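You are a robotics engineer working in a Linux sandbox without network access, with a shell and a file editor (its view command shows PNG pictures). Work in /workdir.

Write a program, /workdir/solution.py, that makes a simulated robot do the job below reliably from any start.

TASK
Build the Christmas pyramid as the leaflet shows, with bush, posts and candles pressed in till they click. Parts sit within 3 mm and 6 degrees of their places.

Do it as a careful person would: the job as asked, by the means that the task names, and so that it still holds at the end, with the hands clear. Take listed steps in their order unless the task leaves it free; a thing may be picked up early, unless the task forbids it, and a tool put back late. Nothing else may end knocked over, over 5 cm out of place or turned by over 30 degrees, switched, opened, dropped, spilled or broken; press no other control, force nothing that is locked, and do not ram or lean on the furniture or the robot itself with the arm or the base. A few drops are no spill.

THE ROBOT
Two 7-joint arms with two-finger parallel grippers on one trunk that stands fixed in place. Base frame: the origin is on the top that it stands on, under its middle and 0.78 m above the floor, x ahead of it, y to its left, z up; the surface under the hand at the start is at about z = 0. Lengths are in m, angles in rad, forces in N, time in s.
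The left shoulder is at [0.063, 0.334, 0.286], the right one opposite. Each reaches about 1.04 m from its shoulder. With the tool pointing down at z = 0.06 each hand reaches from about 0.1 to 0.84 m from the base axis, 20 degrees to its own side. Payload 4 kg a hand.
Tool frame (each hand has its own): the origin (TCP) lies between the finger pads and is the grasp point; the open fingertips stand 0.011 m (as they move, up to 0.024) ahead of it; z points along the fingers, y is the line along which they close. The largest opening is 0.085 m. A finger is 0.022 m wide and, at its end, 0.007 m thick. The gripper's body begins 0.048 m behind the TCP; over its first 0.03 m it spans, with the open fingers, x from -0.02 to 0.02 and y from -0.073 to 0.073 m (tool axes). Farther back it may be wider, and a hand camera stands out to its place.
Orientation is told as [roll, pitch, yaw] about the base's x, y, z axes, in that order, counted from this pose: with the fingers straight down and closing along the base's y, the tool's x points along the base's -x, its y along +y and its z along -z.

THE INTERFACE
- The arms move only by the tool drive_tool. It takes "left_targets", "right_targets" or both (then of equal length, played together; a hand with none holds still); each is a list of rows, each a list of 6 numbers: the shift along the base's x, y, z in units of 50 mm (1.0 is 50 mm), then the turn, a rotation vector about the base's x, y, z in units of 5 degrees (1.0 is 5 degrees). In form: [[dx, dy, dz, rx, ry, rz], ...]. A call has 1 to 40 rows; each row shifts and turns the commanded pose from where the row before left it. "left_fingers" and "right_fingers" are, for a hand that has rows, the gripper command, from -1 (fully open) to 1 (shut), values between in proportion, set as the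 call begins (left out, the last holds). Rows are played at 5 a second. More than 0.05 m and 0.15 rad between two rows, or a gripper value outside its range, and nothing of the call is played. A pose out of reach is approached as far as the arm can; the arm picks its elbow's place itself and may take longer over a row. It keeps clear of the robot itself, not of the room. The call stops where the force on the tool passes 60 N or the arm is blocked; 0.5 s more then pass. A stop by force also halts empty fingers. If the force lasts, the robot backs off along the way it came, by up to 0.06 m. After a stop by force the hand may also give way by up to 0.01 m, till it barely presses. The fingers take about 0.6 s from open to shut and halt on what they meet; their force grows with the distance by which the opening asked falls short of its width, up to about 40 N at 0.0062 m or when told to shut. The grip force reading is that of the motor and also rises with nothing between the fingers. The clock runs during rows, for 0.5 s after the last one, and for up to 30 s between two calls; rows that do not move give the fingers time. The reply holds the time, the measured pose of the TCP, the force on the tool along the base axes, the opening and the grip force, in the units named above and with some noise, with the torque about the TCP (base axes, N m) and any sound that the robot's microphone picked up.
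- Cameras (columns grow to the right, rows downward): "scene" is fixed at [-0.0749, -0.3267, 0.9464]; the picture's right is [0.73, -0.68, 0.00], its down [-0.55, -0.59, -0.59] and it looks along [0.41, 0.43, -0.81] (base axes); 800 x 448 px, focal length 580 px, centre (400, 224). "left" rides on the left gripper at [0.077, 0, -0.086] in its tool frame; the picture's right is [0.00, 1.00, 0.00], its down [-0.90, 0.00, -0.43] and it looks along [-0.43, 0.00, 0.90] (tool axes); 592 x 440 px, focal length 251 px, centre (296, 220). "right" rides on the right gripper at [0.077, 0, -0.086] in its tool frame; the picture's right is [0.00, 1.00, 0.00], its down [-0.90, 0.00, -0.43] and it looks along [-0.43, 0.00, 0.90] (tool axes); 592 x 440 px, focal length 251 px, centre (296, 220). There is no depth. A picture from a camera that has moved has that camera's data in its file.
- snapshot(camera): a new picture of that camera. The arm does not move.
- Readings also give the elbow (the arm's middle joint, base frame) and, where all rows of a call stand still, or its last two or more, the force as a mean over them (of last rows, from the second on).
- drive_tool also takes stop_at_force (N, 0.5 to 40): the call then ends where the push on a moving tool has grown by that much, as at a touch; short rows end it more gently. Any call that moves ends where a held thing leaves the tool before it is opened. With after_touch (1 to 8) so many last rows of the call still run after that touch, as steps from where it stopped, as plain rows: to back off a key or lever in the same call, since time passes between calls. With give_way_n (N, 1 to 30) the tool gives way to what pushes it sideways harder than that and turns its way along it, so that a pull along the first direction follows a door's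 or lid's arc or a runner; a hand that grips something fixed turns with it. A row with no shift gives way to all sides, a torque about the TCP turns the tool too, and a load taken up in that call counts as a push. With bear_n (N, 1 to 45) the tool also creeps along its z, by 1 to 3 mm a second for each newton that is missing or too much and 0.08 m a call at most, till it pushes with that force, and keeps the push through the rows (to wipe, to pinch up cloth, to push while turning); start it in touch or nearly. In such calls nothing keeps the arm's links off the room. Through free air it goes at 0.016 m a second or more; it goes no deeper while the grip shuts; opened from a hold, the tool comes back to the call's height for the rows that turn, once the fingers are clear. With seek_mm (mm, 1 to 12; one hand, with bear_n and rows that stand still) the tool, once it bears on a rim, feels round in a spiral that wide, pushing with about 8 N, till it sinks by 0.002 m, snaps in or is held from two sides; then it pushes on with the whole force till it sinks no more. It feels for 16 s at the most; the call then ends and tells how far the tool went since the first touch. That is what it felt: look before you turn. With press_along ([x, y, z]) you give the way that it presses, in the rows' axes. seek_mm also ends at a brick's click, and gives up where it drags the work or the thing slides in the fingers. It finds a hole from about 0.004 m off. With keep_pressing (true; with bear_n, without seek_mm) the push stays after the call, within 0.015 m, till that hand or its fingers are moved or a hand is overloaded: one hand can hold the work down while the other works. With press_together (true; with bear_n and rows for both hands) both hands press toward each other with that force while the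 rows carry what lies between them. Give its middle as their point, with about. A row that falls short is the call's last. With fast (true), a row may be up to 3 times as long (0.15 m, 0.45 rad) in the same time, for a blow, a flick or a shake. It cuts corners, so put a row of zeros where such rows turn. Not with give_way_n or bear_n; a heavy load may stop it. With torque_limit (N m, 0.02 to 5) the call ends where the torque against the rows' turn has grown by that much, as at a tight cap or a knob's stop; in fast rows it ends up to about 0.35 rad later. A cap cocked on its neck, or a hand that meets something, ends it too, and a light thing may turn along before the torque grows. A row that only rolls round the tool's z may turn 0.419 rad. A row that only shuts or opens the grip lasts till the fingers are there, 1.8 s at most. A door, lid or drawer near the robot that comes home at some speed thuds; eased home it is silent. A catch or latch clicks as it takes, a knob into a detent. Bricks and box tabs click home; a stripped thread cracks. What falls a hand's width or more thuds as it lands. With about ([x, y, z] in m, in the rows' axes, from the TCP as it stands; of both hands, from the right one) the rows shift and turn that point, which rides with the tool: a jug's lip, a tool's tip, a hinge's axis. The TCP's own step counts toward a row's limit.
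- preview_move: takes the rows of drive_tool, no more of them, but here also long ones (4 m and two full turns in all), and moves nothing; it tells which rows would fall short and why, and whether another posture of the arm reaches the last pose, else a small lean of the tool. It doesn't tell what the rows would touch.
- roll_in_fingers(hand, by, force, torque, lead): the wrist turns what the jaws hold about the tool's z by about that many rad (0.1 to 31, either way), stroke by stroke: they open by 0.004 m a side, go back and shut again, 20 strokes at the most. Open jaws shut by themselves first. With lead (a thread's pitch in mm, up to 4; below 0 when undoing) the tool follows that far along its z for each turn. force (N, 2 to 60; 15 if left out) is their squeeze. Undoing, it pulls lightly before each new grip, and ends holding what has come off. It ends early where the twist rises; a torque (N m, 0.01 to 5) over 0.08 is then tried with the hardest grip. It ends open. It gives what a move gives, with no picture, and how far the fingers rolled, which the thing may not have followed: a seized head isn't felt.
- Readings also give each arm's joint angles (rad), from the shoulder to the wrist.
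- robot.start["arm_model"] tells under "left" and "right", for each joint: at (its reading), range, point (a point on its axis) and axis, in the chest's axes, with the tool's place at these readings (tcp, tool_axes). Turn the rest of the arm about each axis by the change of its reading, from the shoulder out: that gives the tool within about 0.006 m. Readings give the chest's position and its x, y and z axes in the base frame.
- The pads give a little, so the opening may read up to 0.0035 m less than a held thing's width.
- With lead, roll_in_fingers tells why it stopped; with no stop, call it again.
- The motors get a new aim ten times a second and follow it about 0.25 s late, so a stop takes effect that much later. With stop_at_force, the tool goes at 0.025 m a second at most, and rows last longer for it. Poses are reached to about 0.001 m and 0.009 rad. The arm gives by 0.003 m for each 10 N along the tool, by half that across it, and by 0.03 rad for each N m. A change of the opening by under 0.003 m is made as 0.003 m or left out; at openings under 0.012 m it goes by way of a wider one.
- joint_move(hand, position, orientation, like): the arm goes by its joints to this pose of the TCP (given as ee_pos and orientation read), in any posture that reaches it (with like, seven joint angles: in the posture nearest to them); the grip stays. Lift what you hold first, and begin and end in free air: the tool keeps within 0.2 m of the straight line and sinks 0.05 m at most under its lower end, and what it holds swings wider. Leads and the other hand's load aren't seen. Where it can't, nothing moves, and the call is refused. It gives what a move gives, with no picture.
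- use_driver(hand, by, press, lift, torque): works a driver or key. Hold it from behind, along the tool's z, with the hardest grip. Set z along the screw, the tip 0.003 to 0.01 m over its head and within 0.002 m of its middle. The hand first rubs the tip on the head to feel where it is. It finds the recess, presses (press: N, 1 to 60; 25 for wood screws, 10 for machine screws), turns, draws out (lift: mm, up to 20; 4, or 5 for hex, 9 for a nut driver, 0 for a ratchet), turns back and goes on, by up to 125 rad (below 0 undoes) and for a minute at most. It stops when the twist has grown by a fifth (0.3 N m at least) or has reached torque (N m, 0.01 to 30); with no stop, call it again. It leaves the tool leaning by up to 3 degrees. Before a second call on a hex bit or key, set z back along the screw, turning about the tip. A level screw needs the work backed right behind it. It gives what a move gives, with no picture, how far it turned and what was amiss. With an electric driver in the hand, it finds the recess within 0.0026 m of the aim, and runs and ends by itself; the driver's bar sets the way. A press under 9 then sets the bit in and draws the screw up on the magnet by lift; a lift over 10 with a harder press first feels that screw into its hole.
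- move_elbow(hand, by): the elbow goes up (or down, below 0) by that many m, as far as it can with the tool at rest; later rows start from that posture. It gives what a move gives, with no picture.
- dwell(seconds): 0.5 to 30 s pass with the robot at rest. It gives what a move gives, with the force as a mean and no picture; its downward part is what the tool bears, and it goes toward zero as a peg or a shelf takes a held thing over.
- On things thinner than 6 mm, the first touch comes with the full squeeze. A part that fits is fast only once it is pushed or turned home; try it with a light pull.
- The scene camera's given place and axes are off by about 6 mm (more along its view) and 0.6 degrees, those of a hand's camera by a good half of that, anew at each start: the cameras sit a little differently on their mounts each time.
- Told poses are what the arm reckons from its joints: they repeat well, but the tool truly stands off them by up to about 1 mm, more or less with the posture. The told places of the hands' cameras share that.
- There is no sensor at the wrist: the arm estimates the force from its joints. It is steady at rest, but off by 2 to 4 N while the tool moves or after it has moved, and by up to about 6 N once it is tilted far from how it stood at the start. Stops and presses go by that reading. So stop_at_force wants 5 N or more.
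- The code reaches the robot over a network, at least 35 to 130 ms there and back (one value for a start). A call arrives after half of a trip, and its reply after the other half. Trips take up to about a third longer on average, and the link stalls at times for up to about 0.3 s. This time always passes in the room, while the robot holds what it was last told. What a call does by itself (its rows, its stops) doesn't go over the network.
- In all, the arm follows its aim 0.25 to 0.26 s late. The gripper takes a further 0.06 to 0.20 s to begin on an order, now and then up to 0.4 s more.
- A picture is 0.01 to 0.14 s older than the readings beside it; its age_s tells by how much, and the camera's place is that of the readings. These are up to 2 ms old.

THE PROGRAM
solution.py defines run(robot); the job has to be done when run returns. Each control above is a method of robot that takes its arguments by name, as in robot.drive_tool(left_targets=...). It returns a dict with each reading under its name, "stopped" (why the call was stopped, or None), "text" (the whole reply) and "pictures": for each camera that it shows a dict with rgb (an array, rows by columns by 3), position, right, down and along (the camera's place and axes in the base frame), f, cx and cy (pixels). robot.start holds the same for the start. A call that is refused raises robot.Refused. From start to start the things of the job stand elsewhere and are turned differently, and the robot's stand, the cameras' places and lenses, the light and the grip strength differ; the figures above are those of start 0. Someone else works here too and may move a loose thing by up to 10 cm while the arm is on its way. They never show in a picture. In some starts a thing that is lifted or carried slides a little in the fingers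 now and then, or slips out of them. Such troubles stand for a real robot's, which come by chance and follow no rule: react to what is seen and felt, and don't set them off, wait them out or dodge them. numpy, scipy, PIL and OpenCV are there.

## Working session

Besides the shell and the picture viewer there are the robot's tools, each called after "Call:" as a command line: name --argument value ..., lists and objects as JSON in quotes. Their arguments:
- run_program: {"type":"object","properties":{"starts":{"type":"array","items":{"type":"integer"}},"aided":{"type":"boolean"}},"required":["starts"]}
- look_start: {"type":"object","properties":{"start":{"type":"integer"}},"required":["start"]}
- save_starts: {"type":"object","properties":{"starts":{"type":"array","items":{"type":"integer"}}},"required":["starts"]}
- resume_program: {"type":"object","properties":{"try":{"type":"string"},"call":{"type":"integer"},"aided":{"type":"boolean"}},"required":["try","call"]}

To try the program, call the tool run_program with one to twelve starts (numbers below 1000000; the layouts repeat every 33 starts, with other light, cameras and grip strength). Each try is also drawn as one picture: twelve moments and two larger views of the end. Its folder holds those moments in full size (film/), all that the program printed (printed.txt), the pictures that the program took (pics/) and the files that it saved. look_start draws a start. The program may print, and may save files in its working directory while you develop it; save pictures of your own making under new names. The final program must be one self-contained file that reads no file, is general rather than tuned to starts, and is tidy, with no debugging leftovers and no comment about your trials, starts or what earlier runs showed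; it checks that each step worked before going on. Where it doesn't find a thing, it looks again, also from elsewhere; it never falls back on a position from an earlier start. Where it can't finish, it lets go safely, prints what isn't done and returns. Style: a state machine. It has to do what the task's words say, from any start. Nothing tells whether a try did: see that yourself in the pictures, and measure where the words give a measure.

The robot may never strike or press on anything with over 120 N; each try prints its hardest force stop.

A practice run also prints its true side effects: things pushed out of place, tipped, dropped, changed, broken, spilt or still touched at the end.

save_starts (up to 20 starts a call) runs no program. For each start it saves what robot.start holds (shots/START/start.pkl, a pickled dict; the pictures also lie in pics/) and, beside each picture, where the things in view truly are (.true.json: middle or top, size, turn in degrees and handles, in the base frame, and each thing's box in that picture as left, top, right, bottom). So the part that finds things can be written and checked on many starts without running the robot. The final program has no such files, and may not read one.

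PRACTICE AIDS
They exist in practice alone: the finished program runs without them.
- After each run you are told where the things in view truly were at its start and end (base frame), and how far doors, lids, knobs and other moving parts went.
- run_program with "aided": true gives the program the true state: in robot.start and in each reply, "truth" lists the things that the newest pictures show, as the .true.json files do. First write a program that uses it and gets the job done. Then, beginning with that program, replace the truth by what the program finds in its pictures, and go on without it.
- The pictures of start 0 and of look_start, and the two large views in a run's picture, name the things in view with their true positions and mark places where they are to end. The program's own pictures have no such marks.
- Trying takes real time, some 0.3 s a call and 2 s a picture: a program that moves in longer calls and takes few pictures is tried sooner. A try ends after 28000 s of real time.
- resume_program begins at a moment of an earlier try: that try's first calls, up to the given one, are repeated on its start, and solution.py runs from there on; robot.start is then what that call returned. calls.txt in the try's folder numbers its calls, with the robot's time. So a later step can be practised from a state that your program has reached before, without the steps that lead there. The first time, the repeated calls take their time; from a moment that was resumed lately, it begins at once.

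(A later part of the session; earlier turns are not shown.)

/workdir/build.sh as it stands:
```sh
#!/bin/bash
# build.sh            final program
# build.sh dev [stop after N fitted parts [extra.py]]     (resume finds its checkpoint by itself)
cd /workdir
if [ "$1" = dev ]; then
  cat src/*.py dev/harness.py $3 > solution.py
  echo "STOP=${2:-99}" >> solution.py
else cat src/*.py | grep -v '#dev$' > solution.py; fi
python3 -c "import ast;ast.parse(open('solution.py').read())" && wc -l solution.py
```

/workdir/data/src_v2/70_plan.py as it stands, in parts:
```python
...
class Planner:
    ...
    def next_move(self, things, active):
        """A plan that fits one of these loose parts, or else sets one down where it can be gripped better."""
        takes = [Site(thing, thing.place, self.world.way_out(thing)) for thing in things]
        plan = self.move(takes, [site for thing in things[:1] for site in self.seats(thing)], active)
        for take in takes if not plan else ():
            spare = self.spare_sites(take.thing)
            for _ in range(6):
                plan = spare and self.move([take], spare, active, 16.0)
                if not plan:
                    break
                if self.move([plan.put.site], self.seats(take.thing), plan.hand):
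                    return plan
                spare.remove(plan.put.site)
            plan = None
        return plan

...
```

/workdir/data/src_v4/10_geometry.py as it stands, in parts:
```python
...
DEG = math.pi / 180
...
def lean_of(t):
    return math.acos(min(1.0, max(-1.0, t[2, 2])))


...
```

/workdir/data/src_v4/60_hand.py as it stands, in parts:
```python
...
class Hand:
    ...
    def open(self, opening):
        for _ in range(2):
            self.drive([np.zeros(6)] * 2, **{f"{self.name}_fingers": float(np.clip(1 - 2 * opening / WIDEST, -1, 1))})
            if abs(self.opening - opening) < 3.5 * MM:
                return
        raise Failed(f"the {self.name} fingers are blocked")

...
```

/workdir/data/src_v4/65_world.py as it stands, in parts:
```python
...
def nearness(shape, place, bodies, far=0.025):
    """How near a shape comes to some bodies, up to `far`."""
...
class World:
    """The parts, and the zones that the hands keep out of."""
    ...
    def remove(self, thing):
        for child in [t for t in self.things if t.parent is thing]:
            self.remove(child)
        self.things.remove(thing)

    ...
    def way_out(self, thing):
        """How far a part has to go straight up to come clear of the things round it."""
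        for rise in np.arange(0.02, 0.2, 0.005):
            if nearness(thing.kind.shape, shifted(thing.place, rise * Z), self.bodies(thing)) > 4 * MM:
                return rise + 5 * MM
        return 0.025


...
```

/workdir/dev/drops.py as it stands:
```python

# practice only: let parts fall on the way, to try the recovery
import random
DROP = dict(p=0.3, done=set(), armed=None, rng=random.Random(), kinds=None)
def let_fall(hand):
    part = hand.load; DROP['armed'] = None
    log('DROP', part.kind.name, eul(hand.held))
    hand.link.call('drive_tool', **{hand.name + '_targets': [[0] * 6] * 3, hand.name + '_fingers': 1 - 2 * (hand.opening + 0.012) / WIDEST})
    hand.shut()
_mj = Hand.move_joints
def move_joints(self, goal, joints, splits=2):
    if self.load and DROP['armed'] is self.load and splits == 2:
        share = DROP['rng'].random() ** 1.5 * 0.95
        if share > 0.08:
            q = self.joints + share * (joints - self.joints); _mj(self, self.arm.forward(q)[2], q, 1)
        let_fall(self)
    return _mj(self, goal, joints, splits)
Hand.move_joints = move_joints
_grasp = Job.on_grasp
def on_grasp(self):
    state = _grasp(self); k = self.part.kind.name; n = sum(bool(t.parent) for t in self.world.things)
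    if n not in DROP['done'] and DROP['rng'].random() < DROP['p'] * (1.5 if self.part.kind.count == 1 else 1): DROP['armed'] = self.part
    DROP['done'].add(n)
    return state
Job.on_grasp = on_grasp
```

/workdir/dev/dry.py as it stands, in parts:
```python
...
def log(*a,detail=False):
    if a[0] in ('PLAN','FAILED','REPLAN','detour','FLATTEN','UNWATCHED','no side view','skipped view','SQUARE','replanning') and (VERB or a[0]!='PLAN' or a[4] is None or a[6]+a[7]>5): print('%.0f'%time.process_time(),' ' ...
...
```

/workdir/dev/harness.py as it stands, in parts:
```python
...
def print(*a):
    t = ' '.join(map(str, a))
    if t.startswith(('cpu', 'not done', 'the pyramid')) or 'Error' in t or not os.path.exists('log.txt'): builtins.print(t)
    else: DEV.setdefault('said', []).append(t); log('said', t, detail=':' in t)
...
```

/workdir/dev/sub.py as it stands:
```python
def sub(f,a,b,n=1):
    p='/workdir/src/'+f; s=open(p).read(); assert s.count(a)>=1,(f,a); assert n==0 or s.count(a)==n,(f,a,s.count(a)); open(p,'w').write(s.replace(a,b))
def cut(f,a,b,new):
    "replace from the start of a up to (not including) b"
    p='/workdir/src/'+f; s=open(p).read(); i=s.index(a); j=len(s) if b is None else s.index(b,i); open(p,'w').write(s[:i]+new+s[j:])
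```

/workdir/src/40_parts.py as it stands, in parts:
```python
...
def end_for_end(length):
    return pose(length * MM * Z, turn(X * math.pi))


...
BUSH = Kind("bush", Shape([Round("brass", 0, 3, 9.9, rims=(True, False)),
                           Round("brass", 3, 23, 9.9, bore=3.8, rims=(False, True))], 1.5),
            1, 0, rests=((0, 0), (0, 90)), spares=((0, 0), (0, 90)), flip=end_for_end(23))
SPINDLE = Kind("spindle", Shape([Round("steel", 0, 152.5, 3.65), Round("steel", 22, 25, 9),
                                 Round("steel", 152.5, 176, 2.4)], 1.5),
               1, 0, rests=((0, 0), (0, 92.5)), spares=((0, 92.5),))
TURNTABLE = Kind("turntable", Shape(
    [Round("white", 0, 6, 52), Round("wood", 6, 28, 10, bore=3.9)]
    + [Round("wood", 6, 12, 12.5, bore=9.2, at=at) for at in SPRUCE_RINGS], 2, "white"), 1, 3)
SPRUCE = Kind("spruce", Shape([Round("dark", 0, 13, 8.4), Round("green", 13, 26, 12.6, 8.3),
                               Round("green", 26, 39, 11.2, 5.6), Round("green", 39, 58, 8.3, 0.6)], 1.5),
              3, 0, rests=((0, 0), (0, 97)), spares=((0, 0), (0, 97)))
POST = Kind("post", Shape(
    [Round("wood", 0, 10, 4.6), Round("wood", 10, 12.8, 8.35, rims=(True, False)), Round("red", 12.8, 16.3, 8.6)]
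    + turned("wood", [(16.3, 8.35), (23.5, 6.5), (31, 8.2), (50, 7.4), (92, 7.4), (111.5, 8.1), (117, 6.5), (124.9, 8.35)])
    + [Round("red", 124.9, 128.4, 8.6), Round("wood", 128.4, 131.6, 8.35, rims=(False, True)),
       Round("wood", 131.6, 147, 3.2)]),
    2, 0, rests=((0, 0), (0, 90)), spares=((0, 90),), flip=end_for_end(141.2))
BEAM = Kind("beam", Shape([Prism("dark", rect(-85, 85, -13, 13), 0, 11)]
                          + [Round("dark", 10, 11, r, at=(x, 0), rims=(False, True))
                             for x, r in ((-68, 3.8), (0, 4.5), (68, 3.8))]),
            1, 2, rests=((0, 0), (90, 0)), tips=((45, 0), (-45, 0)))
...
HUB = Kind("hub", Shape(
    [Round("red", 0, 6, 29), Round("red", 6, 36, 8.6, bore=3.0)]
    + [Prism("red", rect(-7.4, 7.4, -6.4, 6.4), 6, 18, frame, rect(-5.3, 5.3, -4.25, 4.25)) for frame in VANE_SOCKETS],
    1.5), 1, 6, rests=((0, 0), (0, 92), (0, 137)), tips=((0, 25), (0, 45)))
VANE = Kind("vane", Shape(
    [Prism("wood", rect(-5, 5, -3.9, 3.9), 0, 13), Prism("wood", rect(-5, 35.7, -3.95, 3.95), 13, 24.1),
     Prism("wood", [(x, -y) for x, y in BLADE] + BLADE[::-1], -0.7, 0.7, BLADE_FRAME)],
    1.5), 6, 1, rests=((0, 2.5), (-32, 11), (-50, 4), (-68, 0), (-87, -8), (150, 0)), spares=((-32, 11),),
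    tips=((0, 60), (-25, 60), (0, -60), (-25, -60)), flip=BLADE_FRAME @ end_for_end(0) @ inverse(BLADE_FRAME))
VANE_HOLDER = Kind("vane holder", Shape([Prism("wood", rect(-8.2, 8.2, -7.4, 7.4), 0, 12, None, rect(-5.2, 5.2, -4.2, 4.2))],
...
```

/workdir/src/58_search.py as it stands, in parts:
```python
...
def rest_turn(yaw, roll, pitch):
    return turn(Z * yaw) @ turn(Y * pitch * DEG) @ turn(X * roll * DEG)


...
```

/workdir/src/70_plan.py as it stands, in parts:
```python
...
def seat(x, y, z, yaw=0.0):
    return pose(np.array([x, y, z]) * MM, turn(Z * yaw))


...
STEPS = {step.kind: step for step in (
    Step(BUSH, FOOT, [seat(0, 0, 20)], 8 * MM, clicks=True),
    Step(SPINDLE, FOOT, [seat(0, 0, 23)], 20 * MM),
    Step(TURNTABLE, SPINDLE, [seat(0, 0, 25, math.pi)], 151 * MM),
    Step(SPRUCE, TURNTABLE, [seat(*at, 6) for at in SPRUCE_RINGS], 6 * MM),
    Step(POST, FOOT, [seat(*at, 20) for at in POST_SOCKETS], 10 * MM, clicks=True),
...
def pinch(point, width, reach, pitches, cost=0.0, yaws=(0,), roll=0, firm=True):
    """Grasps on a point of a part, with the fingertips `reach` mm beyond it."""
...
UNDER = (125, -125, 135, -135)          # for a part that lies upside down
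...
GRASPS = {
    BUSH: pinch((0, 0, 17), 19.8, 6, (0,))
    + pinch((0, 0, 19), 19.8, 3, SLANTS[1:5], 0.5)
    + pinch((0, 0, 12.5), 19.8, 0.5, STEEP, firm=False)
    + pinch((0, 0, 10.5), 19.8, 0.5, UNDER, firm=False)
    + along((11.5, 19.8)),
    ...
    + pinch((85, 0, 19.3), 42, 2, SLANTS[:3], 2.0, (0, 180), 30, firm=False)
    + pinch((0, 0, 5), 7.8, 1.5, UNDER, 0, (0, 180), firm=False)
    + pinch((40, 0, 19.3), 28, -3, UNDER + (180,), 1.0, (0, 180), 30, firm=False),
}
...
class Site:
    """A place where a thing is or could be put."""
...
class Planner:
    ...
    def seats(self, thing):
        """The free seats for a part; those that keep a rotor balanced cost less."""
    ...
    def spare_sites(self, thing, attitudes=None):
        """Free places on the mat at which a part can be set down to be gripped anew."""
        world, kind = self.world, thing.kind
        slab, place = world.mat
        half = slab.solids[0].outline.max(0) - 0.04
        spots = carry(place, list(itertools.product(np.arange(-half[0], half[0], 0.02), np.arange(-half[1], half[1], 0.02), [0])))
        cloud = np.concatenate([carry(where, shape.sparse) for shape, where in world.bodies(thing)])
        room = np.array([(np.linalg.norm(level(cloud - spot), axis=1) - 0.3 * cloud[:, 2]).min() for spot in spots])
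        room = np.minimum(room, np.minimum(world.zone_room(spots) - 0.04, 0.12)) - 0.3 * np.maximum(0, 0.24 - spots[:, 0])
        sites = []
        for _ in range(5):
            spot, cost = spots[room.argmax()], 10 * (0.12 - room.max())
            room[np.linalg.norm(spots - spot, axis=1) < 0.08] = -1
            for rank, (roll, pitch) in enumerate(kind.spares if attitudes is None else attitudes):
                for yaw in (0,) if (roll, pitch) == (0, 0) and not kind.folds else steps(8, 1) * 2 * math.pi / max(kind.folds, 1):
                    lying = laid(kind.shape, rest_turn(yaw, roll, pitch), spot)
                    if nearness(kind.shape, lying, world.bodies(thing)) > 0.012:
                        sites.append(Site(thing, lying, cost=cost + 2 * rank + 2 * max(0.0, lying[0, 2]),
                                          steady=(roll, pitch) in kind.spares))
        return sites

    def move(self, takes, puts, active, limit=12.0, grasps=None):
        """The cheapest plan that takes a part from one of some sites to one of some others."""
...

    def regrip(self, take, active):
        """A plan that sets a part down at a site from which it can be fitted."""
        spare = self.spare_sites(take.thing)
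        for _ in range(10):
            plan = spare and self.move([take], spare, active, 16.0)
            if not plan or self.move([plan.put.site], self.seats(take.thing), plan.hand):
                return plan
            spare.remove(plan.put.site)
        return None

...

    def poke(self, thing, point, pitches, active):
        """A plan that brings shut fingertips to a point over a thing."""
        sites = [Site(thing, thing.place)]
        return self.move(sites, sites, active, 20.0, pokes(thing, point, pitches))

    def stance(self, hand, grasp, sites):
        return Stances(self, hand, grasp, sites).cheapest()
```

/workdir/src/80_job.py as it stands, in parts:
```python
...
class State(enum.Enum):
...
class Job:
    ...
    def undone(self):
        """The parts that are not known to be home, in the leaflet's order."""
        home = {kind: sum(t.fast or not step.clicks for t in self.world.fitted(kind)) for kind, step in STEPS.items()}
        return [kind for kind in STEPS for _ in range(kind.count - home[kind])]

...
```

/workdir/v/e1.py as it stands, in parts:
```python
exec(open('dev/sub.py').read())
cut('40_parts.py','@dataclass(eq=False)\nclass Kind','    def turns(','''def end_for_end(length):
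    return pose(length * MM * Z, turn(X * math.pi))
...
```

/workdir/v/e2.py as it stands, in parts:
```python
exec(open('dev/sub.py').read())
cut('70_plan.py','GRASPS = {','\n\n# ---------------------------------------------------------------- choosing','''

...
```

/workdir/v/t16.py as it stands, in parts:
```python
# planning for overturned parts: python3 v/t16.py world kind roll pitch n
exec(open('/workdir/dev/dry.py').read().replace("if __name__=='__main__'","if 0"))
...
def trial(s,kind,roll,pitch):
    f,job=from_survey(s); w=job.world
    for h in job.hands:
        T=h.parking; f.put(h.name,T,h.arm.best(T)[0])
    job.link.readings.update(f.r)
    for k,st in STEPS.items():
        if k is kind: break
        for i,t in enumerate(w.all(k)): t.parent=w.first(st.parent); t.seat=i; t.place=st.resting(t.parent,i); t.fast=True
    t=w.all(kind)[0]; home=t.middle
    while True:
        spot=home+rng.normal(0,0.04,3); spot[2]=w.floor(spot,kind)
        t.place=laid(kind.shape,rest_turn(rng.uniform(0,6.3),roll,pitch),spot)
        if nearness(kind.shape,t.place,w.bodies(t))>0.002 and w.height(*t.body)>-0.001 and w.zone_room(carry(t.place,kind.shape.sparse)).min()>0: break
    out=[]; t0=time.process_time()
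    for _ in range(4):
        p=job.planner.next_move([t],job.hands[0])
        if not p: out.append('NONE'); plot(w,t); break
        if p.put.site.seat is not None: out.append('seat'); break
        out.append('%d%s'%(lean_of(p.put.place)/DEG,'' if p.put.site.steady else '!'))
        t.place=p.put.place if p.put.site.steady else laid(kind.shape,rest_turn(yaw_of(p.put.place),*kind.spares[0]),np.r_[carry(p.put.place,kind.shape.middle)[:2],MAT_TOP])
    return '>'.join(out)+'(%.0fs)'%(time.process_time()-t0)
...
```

View /workdir/v/a.jpg

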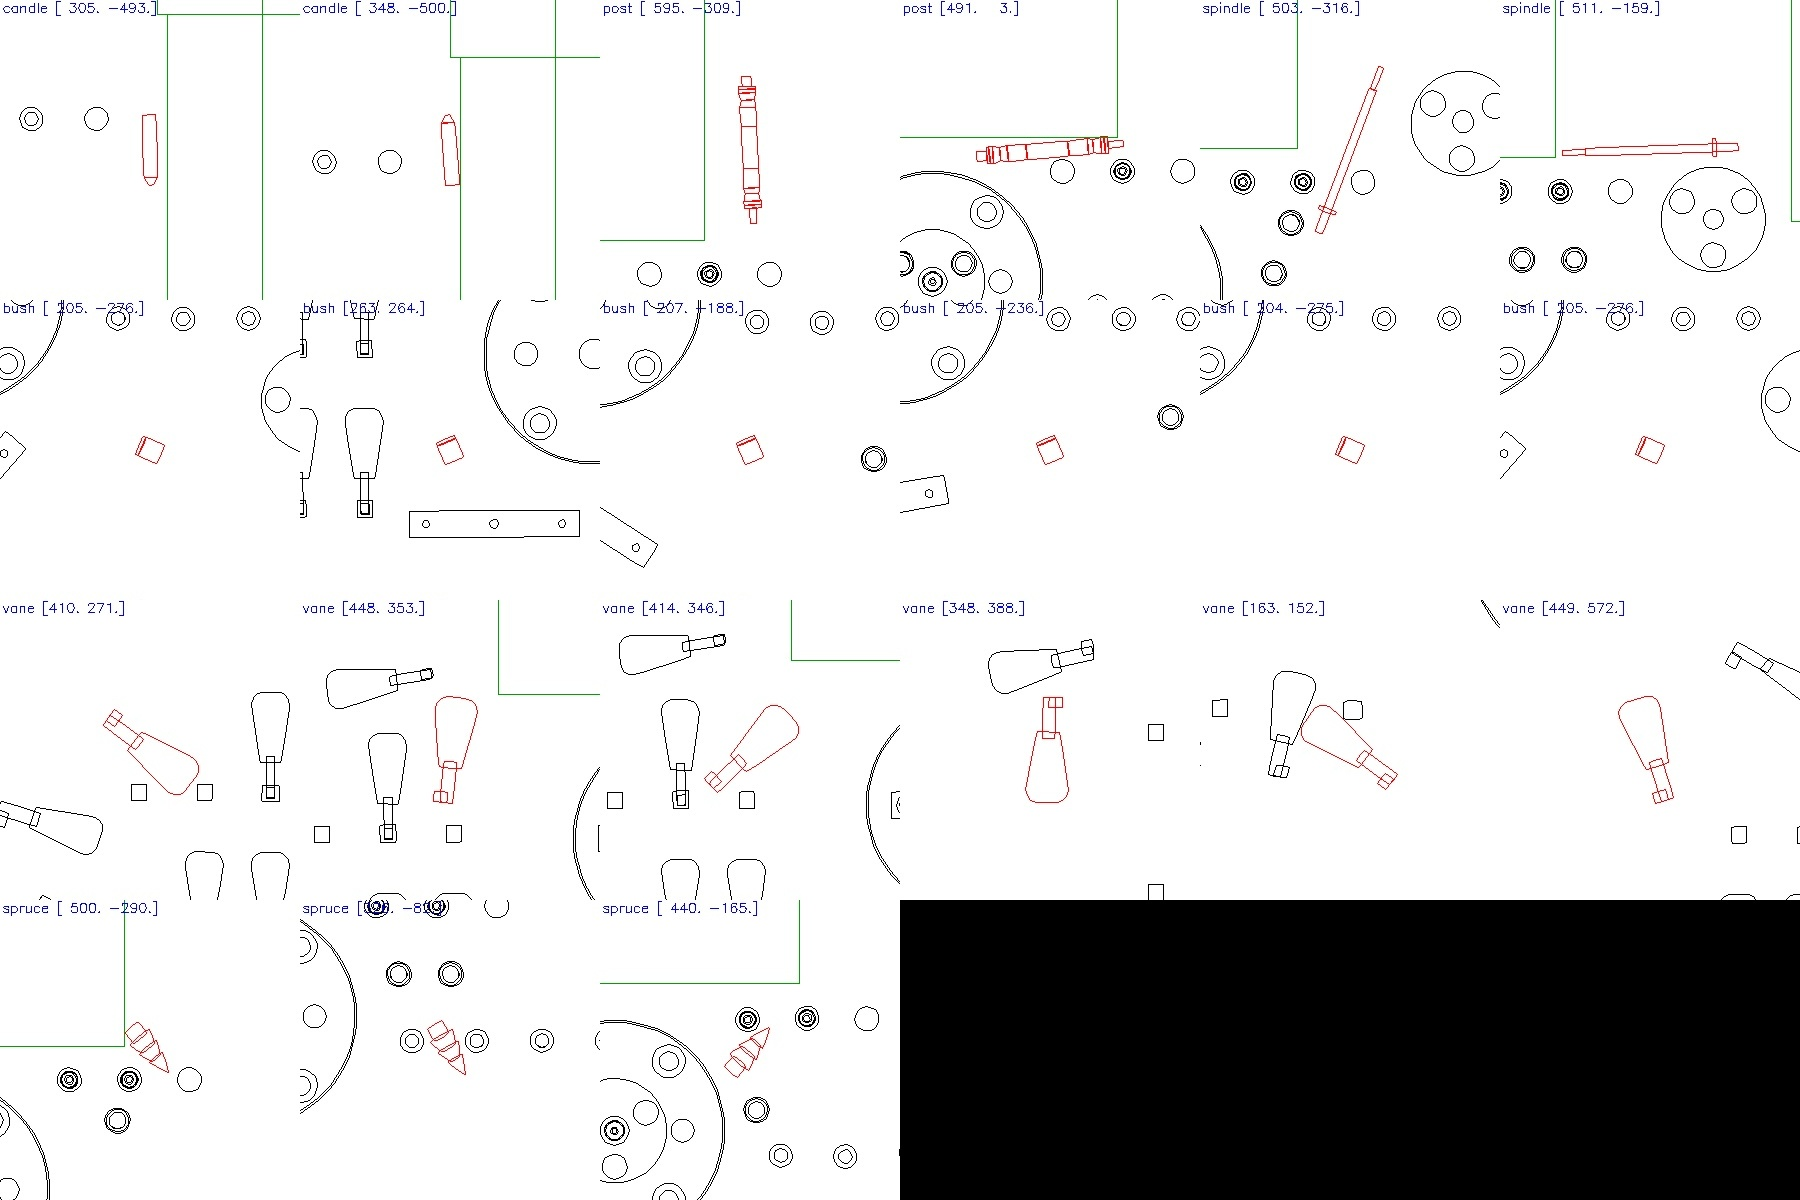

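```bash
cd /workdir; cat > v/e3.py <<'E'
exec(open('dev/sub.py').read())
cut('70_plan.py','    def regrip(','    def poke(','''    def fit(self, take, active):
        """A plan that takes a part straight to a seat."""
        return self.move([take], self.seats(take.thing), active)

    def set_down(self, take, active, attitudes, then):
        """A plan that sets a part down at a site from which there is a way on."""
        spare = self.spare_sites(take.thing, attitudes)
        for _ in range(10):
            plan = spare and self.move([take], spare, active, 20.0)
            if not plan or then(plan.put.site, plan.hand):
                return plan
            spare.remove(plan.put.site)
        return None

    def regrip(self, take, active):
        return self.set_down(take, active, take.thing.kind.spares, self.fit)

    def right(self, take, active):
        """A plan that leaves an overturned part more nearly the right way up."""
        kind = take.thing.kind
        better = [a for a in kind.spares + kind.tips if lean_of(rest_turn(0, *a)) < lean_of(take.place) - 30 * DEG]
        return self.set_down(take, active, better, lambda *_: True)

    def swivel(self, take, active):
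        """A plan that moves an overturned part, as it lies, to where it can be righted."""
        rest = min(take.thing.kind.rests, key=lambda a: abs(lean_of(rest_turn(0, *a)) - lean_of(take.place)))
        return self.set_down(take, active, [rest], self.right)

    def make_room(self, take, active):
        """A plan that takes away a loose part which keeps the hands from this one."""
        world, thing, everything = self.world, take.thing, self.world.things
        near = sorted((t for t in everything if t.kind in STEPS and not t.parent and t is not thing),
                      key=lambda t: nearness(thing.kind.shape, thing.place, [t.body], 0.2))[:3]
        for blockers in (*itertools.combinations(near, 1), *itertools.combinations(near, 2), near):
            world.things = [t for t in everything if t not in blockers]
            helps = any(self.stance(hand, grasp, [take]) for grasp in GRASPS[thing.kind] for hand in world.hands)
            world.things = everything
            for blocker in blockers if helps else ():
                plan = self.set_down(self.site_of(blocker), active, blocker.kind.spares, lambda *_: True)
                if plan:
                    return plan
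        return None

    def site_of(self, thing):
        return Site(thing, thing.place, self.world.way_out(thing))

    def next_move(self, things, active):
        """A plan that fits one of these loose parts, or else brings that nearer."""
        takes = [self.site_of(thing) for thing in things]
        detours = (way(take, active) for way in (self.regrip, self.right, self.swivel, self.make_room) for take in takes)
        return self.move(takes, self.seats(things[0]), active) or next(filter(None, detours), None)

''')
sub('70_plan.py','steady=(roll, pitch) in kind.spares','steady=(roll, pitch) in kind.rests')
sub('70_plan.py','''    + pinch((0, 0, 5), 7.8, 1.5, UNDER, 0, (0, 180), firm=False)
    + pinch((40, 0, 19.3), 28, -3, UNDER + (180,), 1.0, (0, 180), 30, firm=False),''','''    + pinch((0, 0, 5), 7.8, 1.5, UNDER + (145, -145), 0, (0, 180), firm=False)
    + pinch((0, 0, 4), 7.8, 4, (180,), -4, (0, 180), firm=False),''')
sub('40_parts.py','tips=((0, 60), (-25, 60), (0, -60), (-25, -60))','tips=((-15, 60), (-15, -60), (-15, 76))')
sub('40_parts.py','spares=((0, 0), (0, 90)), flip=end_for_end(23))','spares=((0, 0), (0, 90)), tips=((0, 20),), flip=end_for_end(23))')
s=open('v/t16.py').read()
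s=s.replace("        out.append('%d%s'","        if p.take.site.thing is not t: out.append(p.take.site.thing.kind.name); p.take.site.thing.place=p.put.place; continue\n        out.append('%d%s'").replace('range(4)','range(6)')
open('v/t16.py','w').write(s)
E
python3 v/e3.py; ./build.sh dev; (timeout 570 python3 v/t16.py candle,0,90 post,0,90 spindle,0,92.5 bush,180,0  > v/a.txt 2>&1 &  timeout 570 python3 v/t16.py vane,150,0 spruce,0,97 bush,0,90 > v/b.txt 2>&1; wait); cat v/a.txt v/b.txt
```

```text
2542 solution.py
candle,0,90 ['90>seat(2s)', 'seat(0s)', 'seat(1s)', 'seat(1s)', 'NONE(2s)', '90>seat(2s)', '90>seat(3s)', 'seat(0s)', '90>seat(3s)', 'seat(0s)', 'NONE(3s)', 'seat(0s)']
post,0,90 ['seat(2s)', 'seat(1s)', 'seat(1s)', 'seat(0s)', '90>seat(3s)', '90>seat(14s)', 'seat(0s)', 'seat(3s)', 'seat(0s)', '90>seat(7s)', 'NONE(6s)', 'NONE(14s)']
spindle,0,92.5 ['92>seat(1s)', '92>seat(1s)', '92>seat(2s)', 'seat(0s)', 'spruce>92>seat(6s)', '92>seat(4s)', 'seat(0s)', 'seat(0s)', '92>seat(3s)', 'seat(0s)', '92>seat(1s)', 'NONE(1s)']
vane,150,0 ['76!>seat(3s)', '150>76!>seat(3s)', '61!>seat(1s)', '61!>seat(3s)', '61!>seat(3s)', '61!>seat(2s)', '61!>seat(1s)', '150>76!>seat(3s)', '61!>seat(1s)', '76!>seat(3s)', 'NONE(2s)', '76!>seat(2s)']
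spruce,0,97 ['97>seat(8s)', '97>seat(21s)', '97>seat(12s)', 'seat(1s)', 'post>97>seat(11s)', 'candle>97>seat(27s)', '97>seat(6s)', '97>seat(11s)', 'post>97>seat(13s)', '97>seat(15s)', '97>seat(15s)', 'seat(2s)']
bush,0,90 ['0>seat(11s)', '0>seat(13s)', '0>seat(13s)', '0>seat(14s)', 'NONE(0s)', '0>seat(18s)', '90>0>seat(68s)', '0>seat(14s)', '0>seat(15s)', '0>seat(16s)', '0>seat(11s)', '90>19!>seat(24s)']
```

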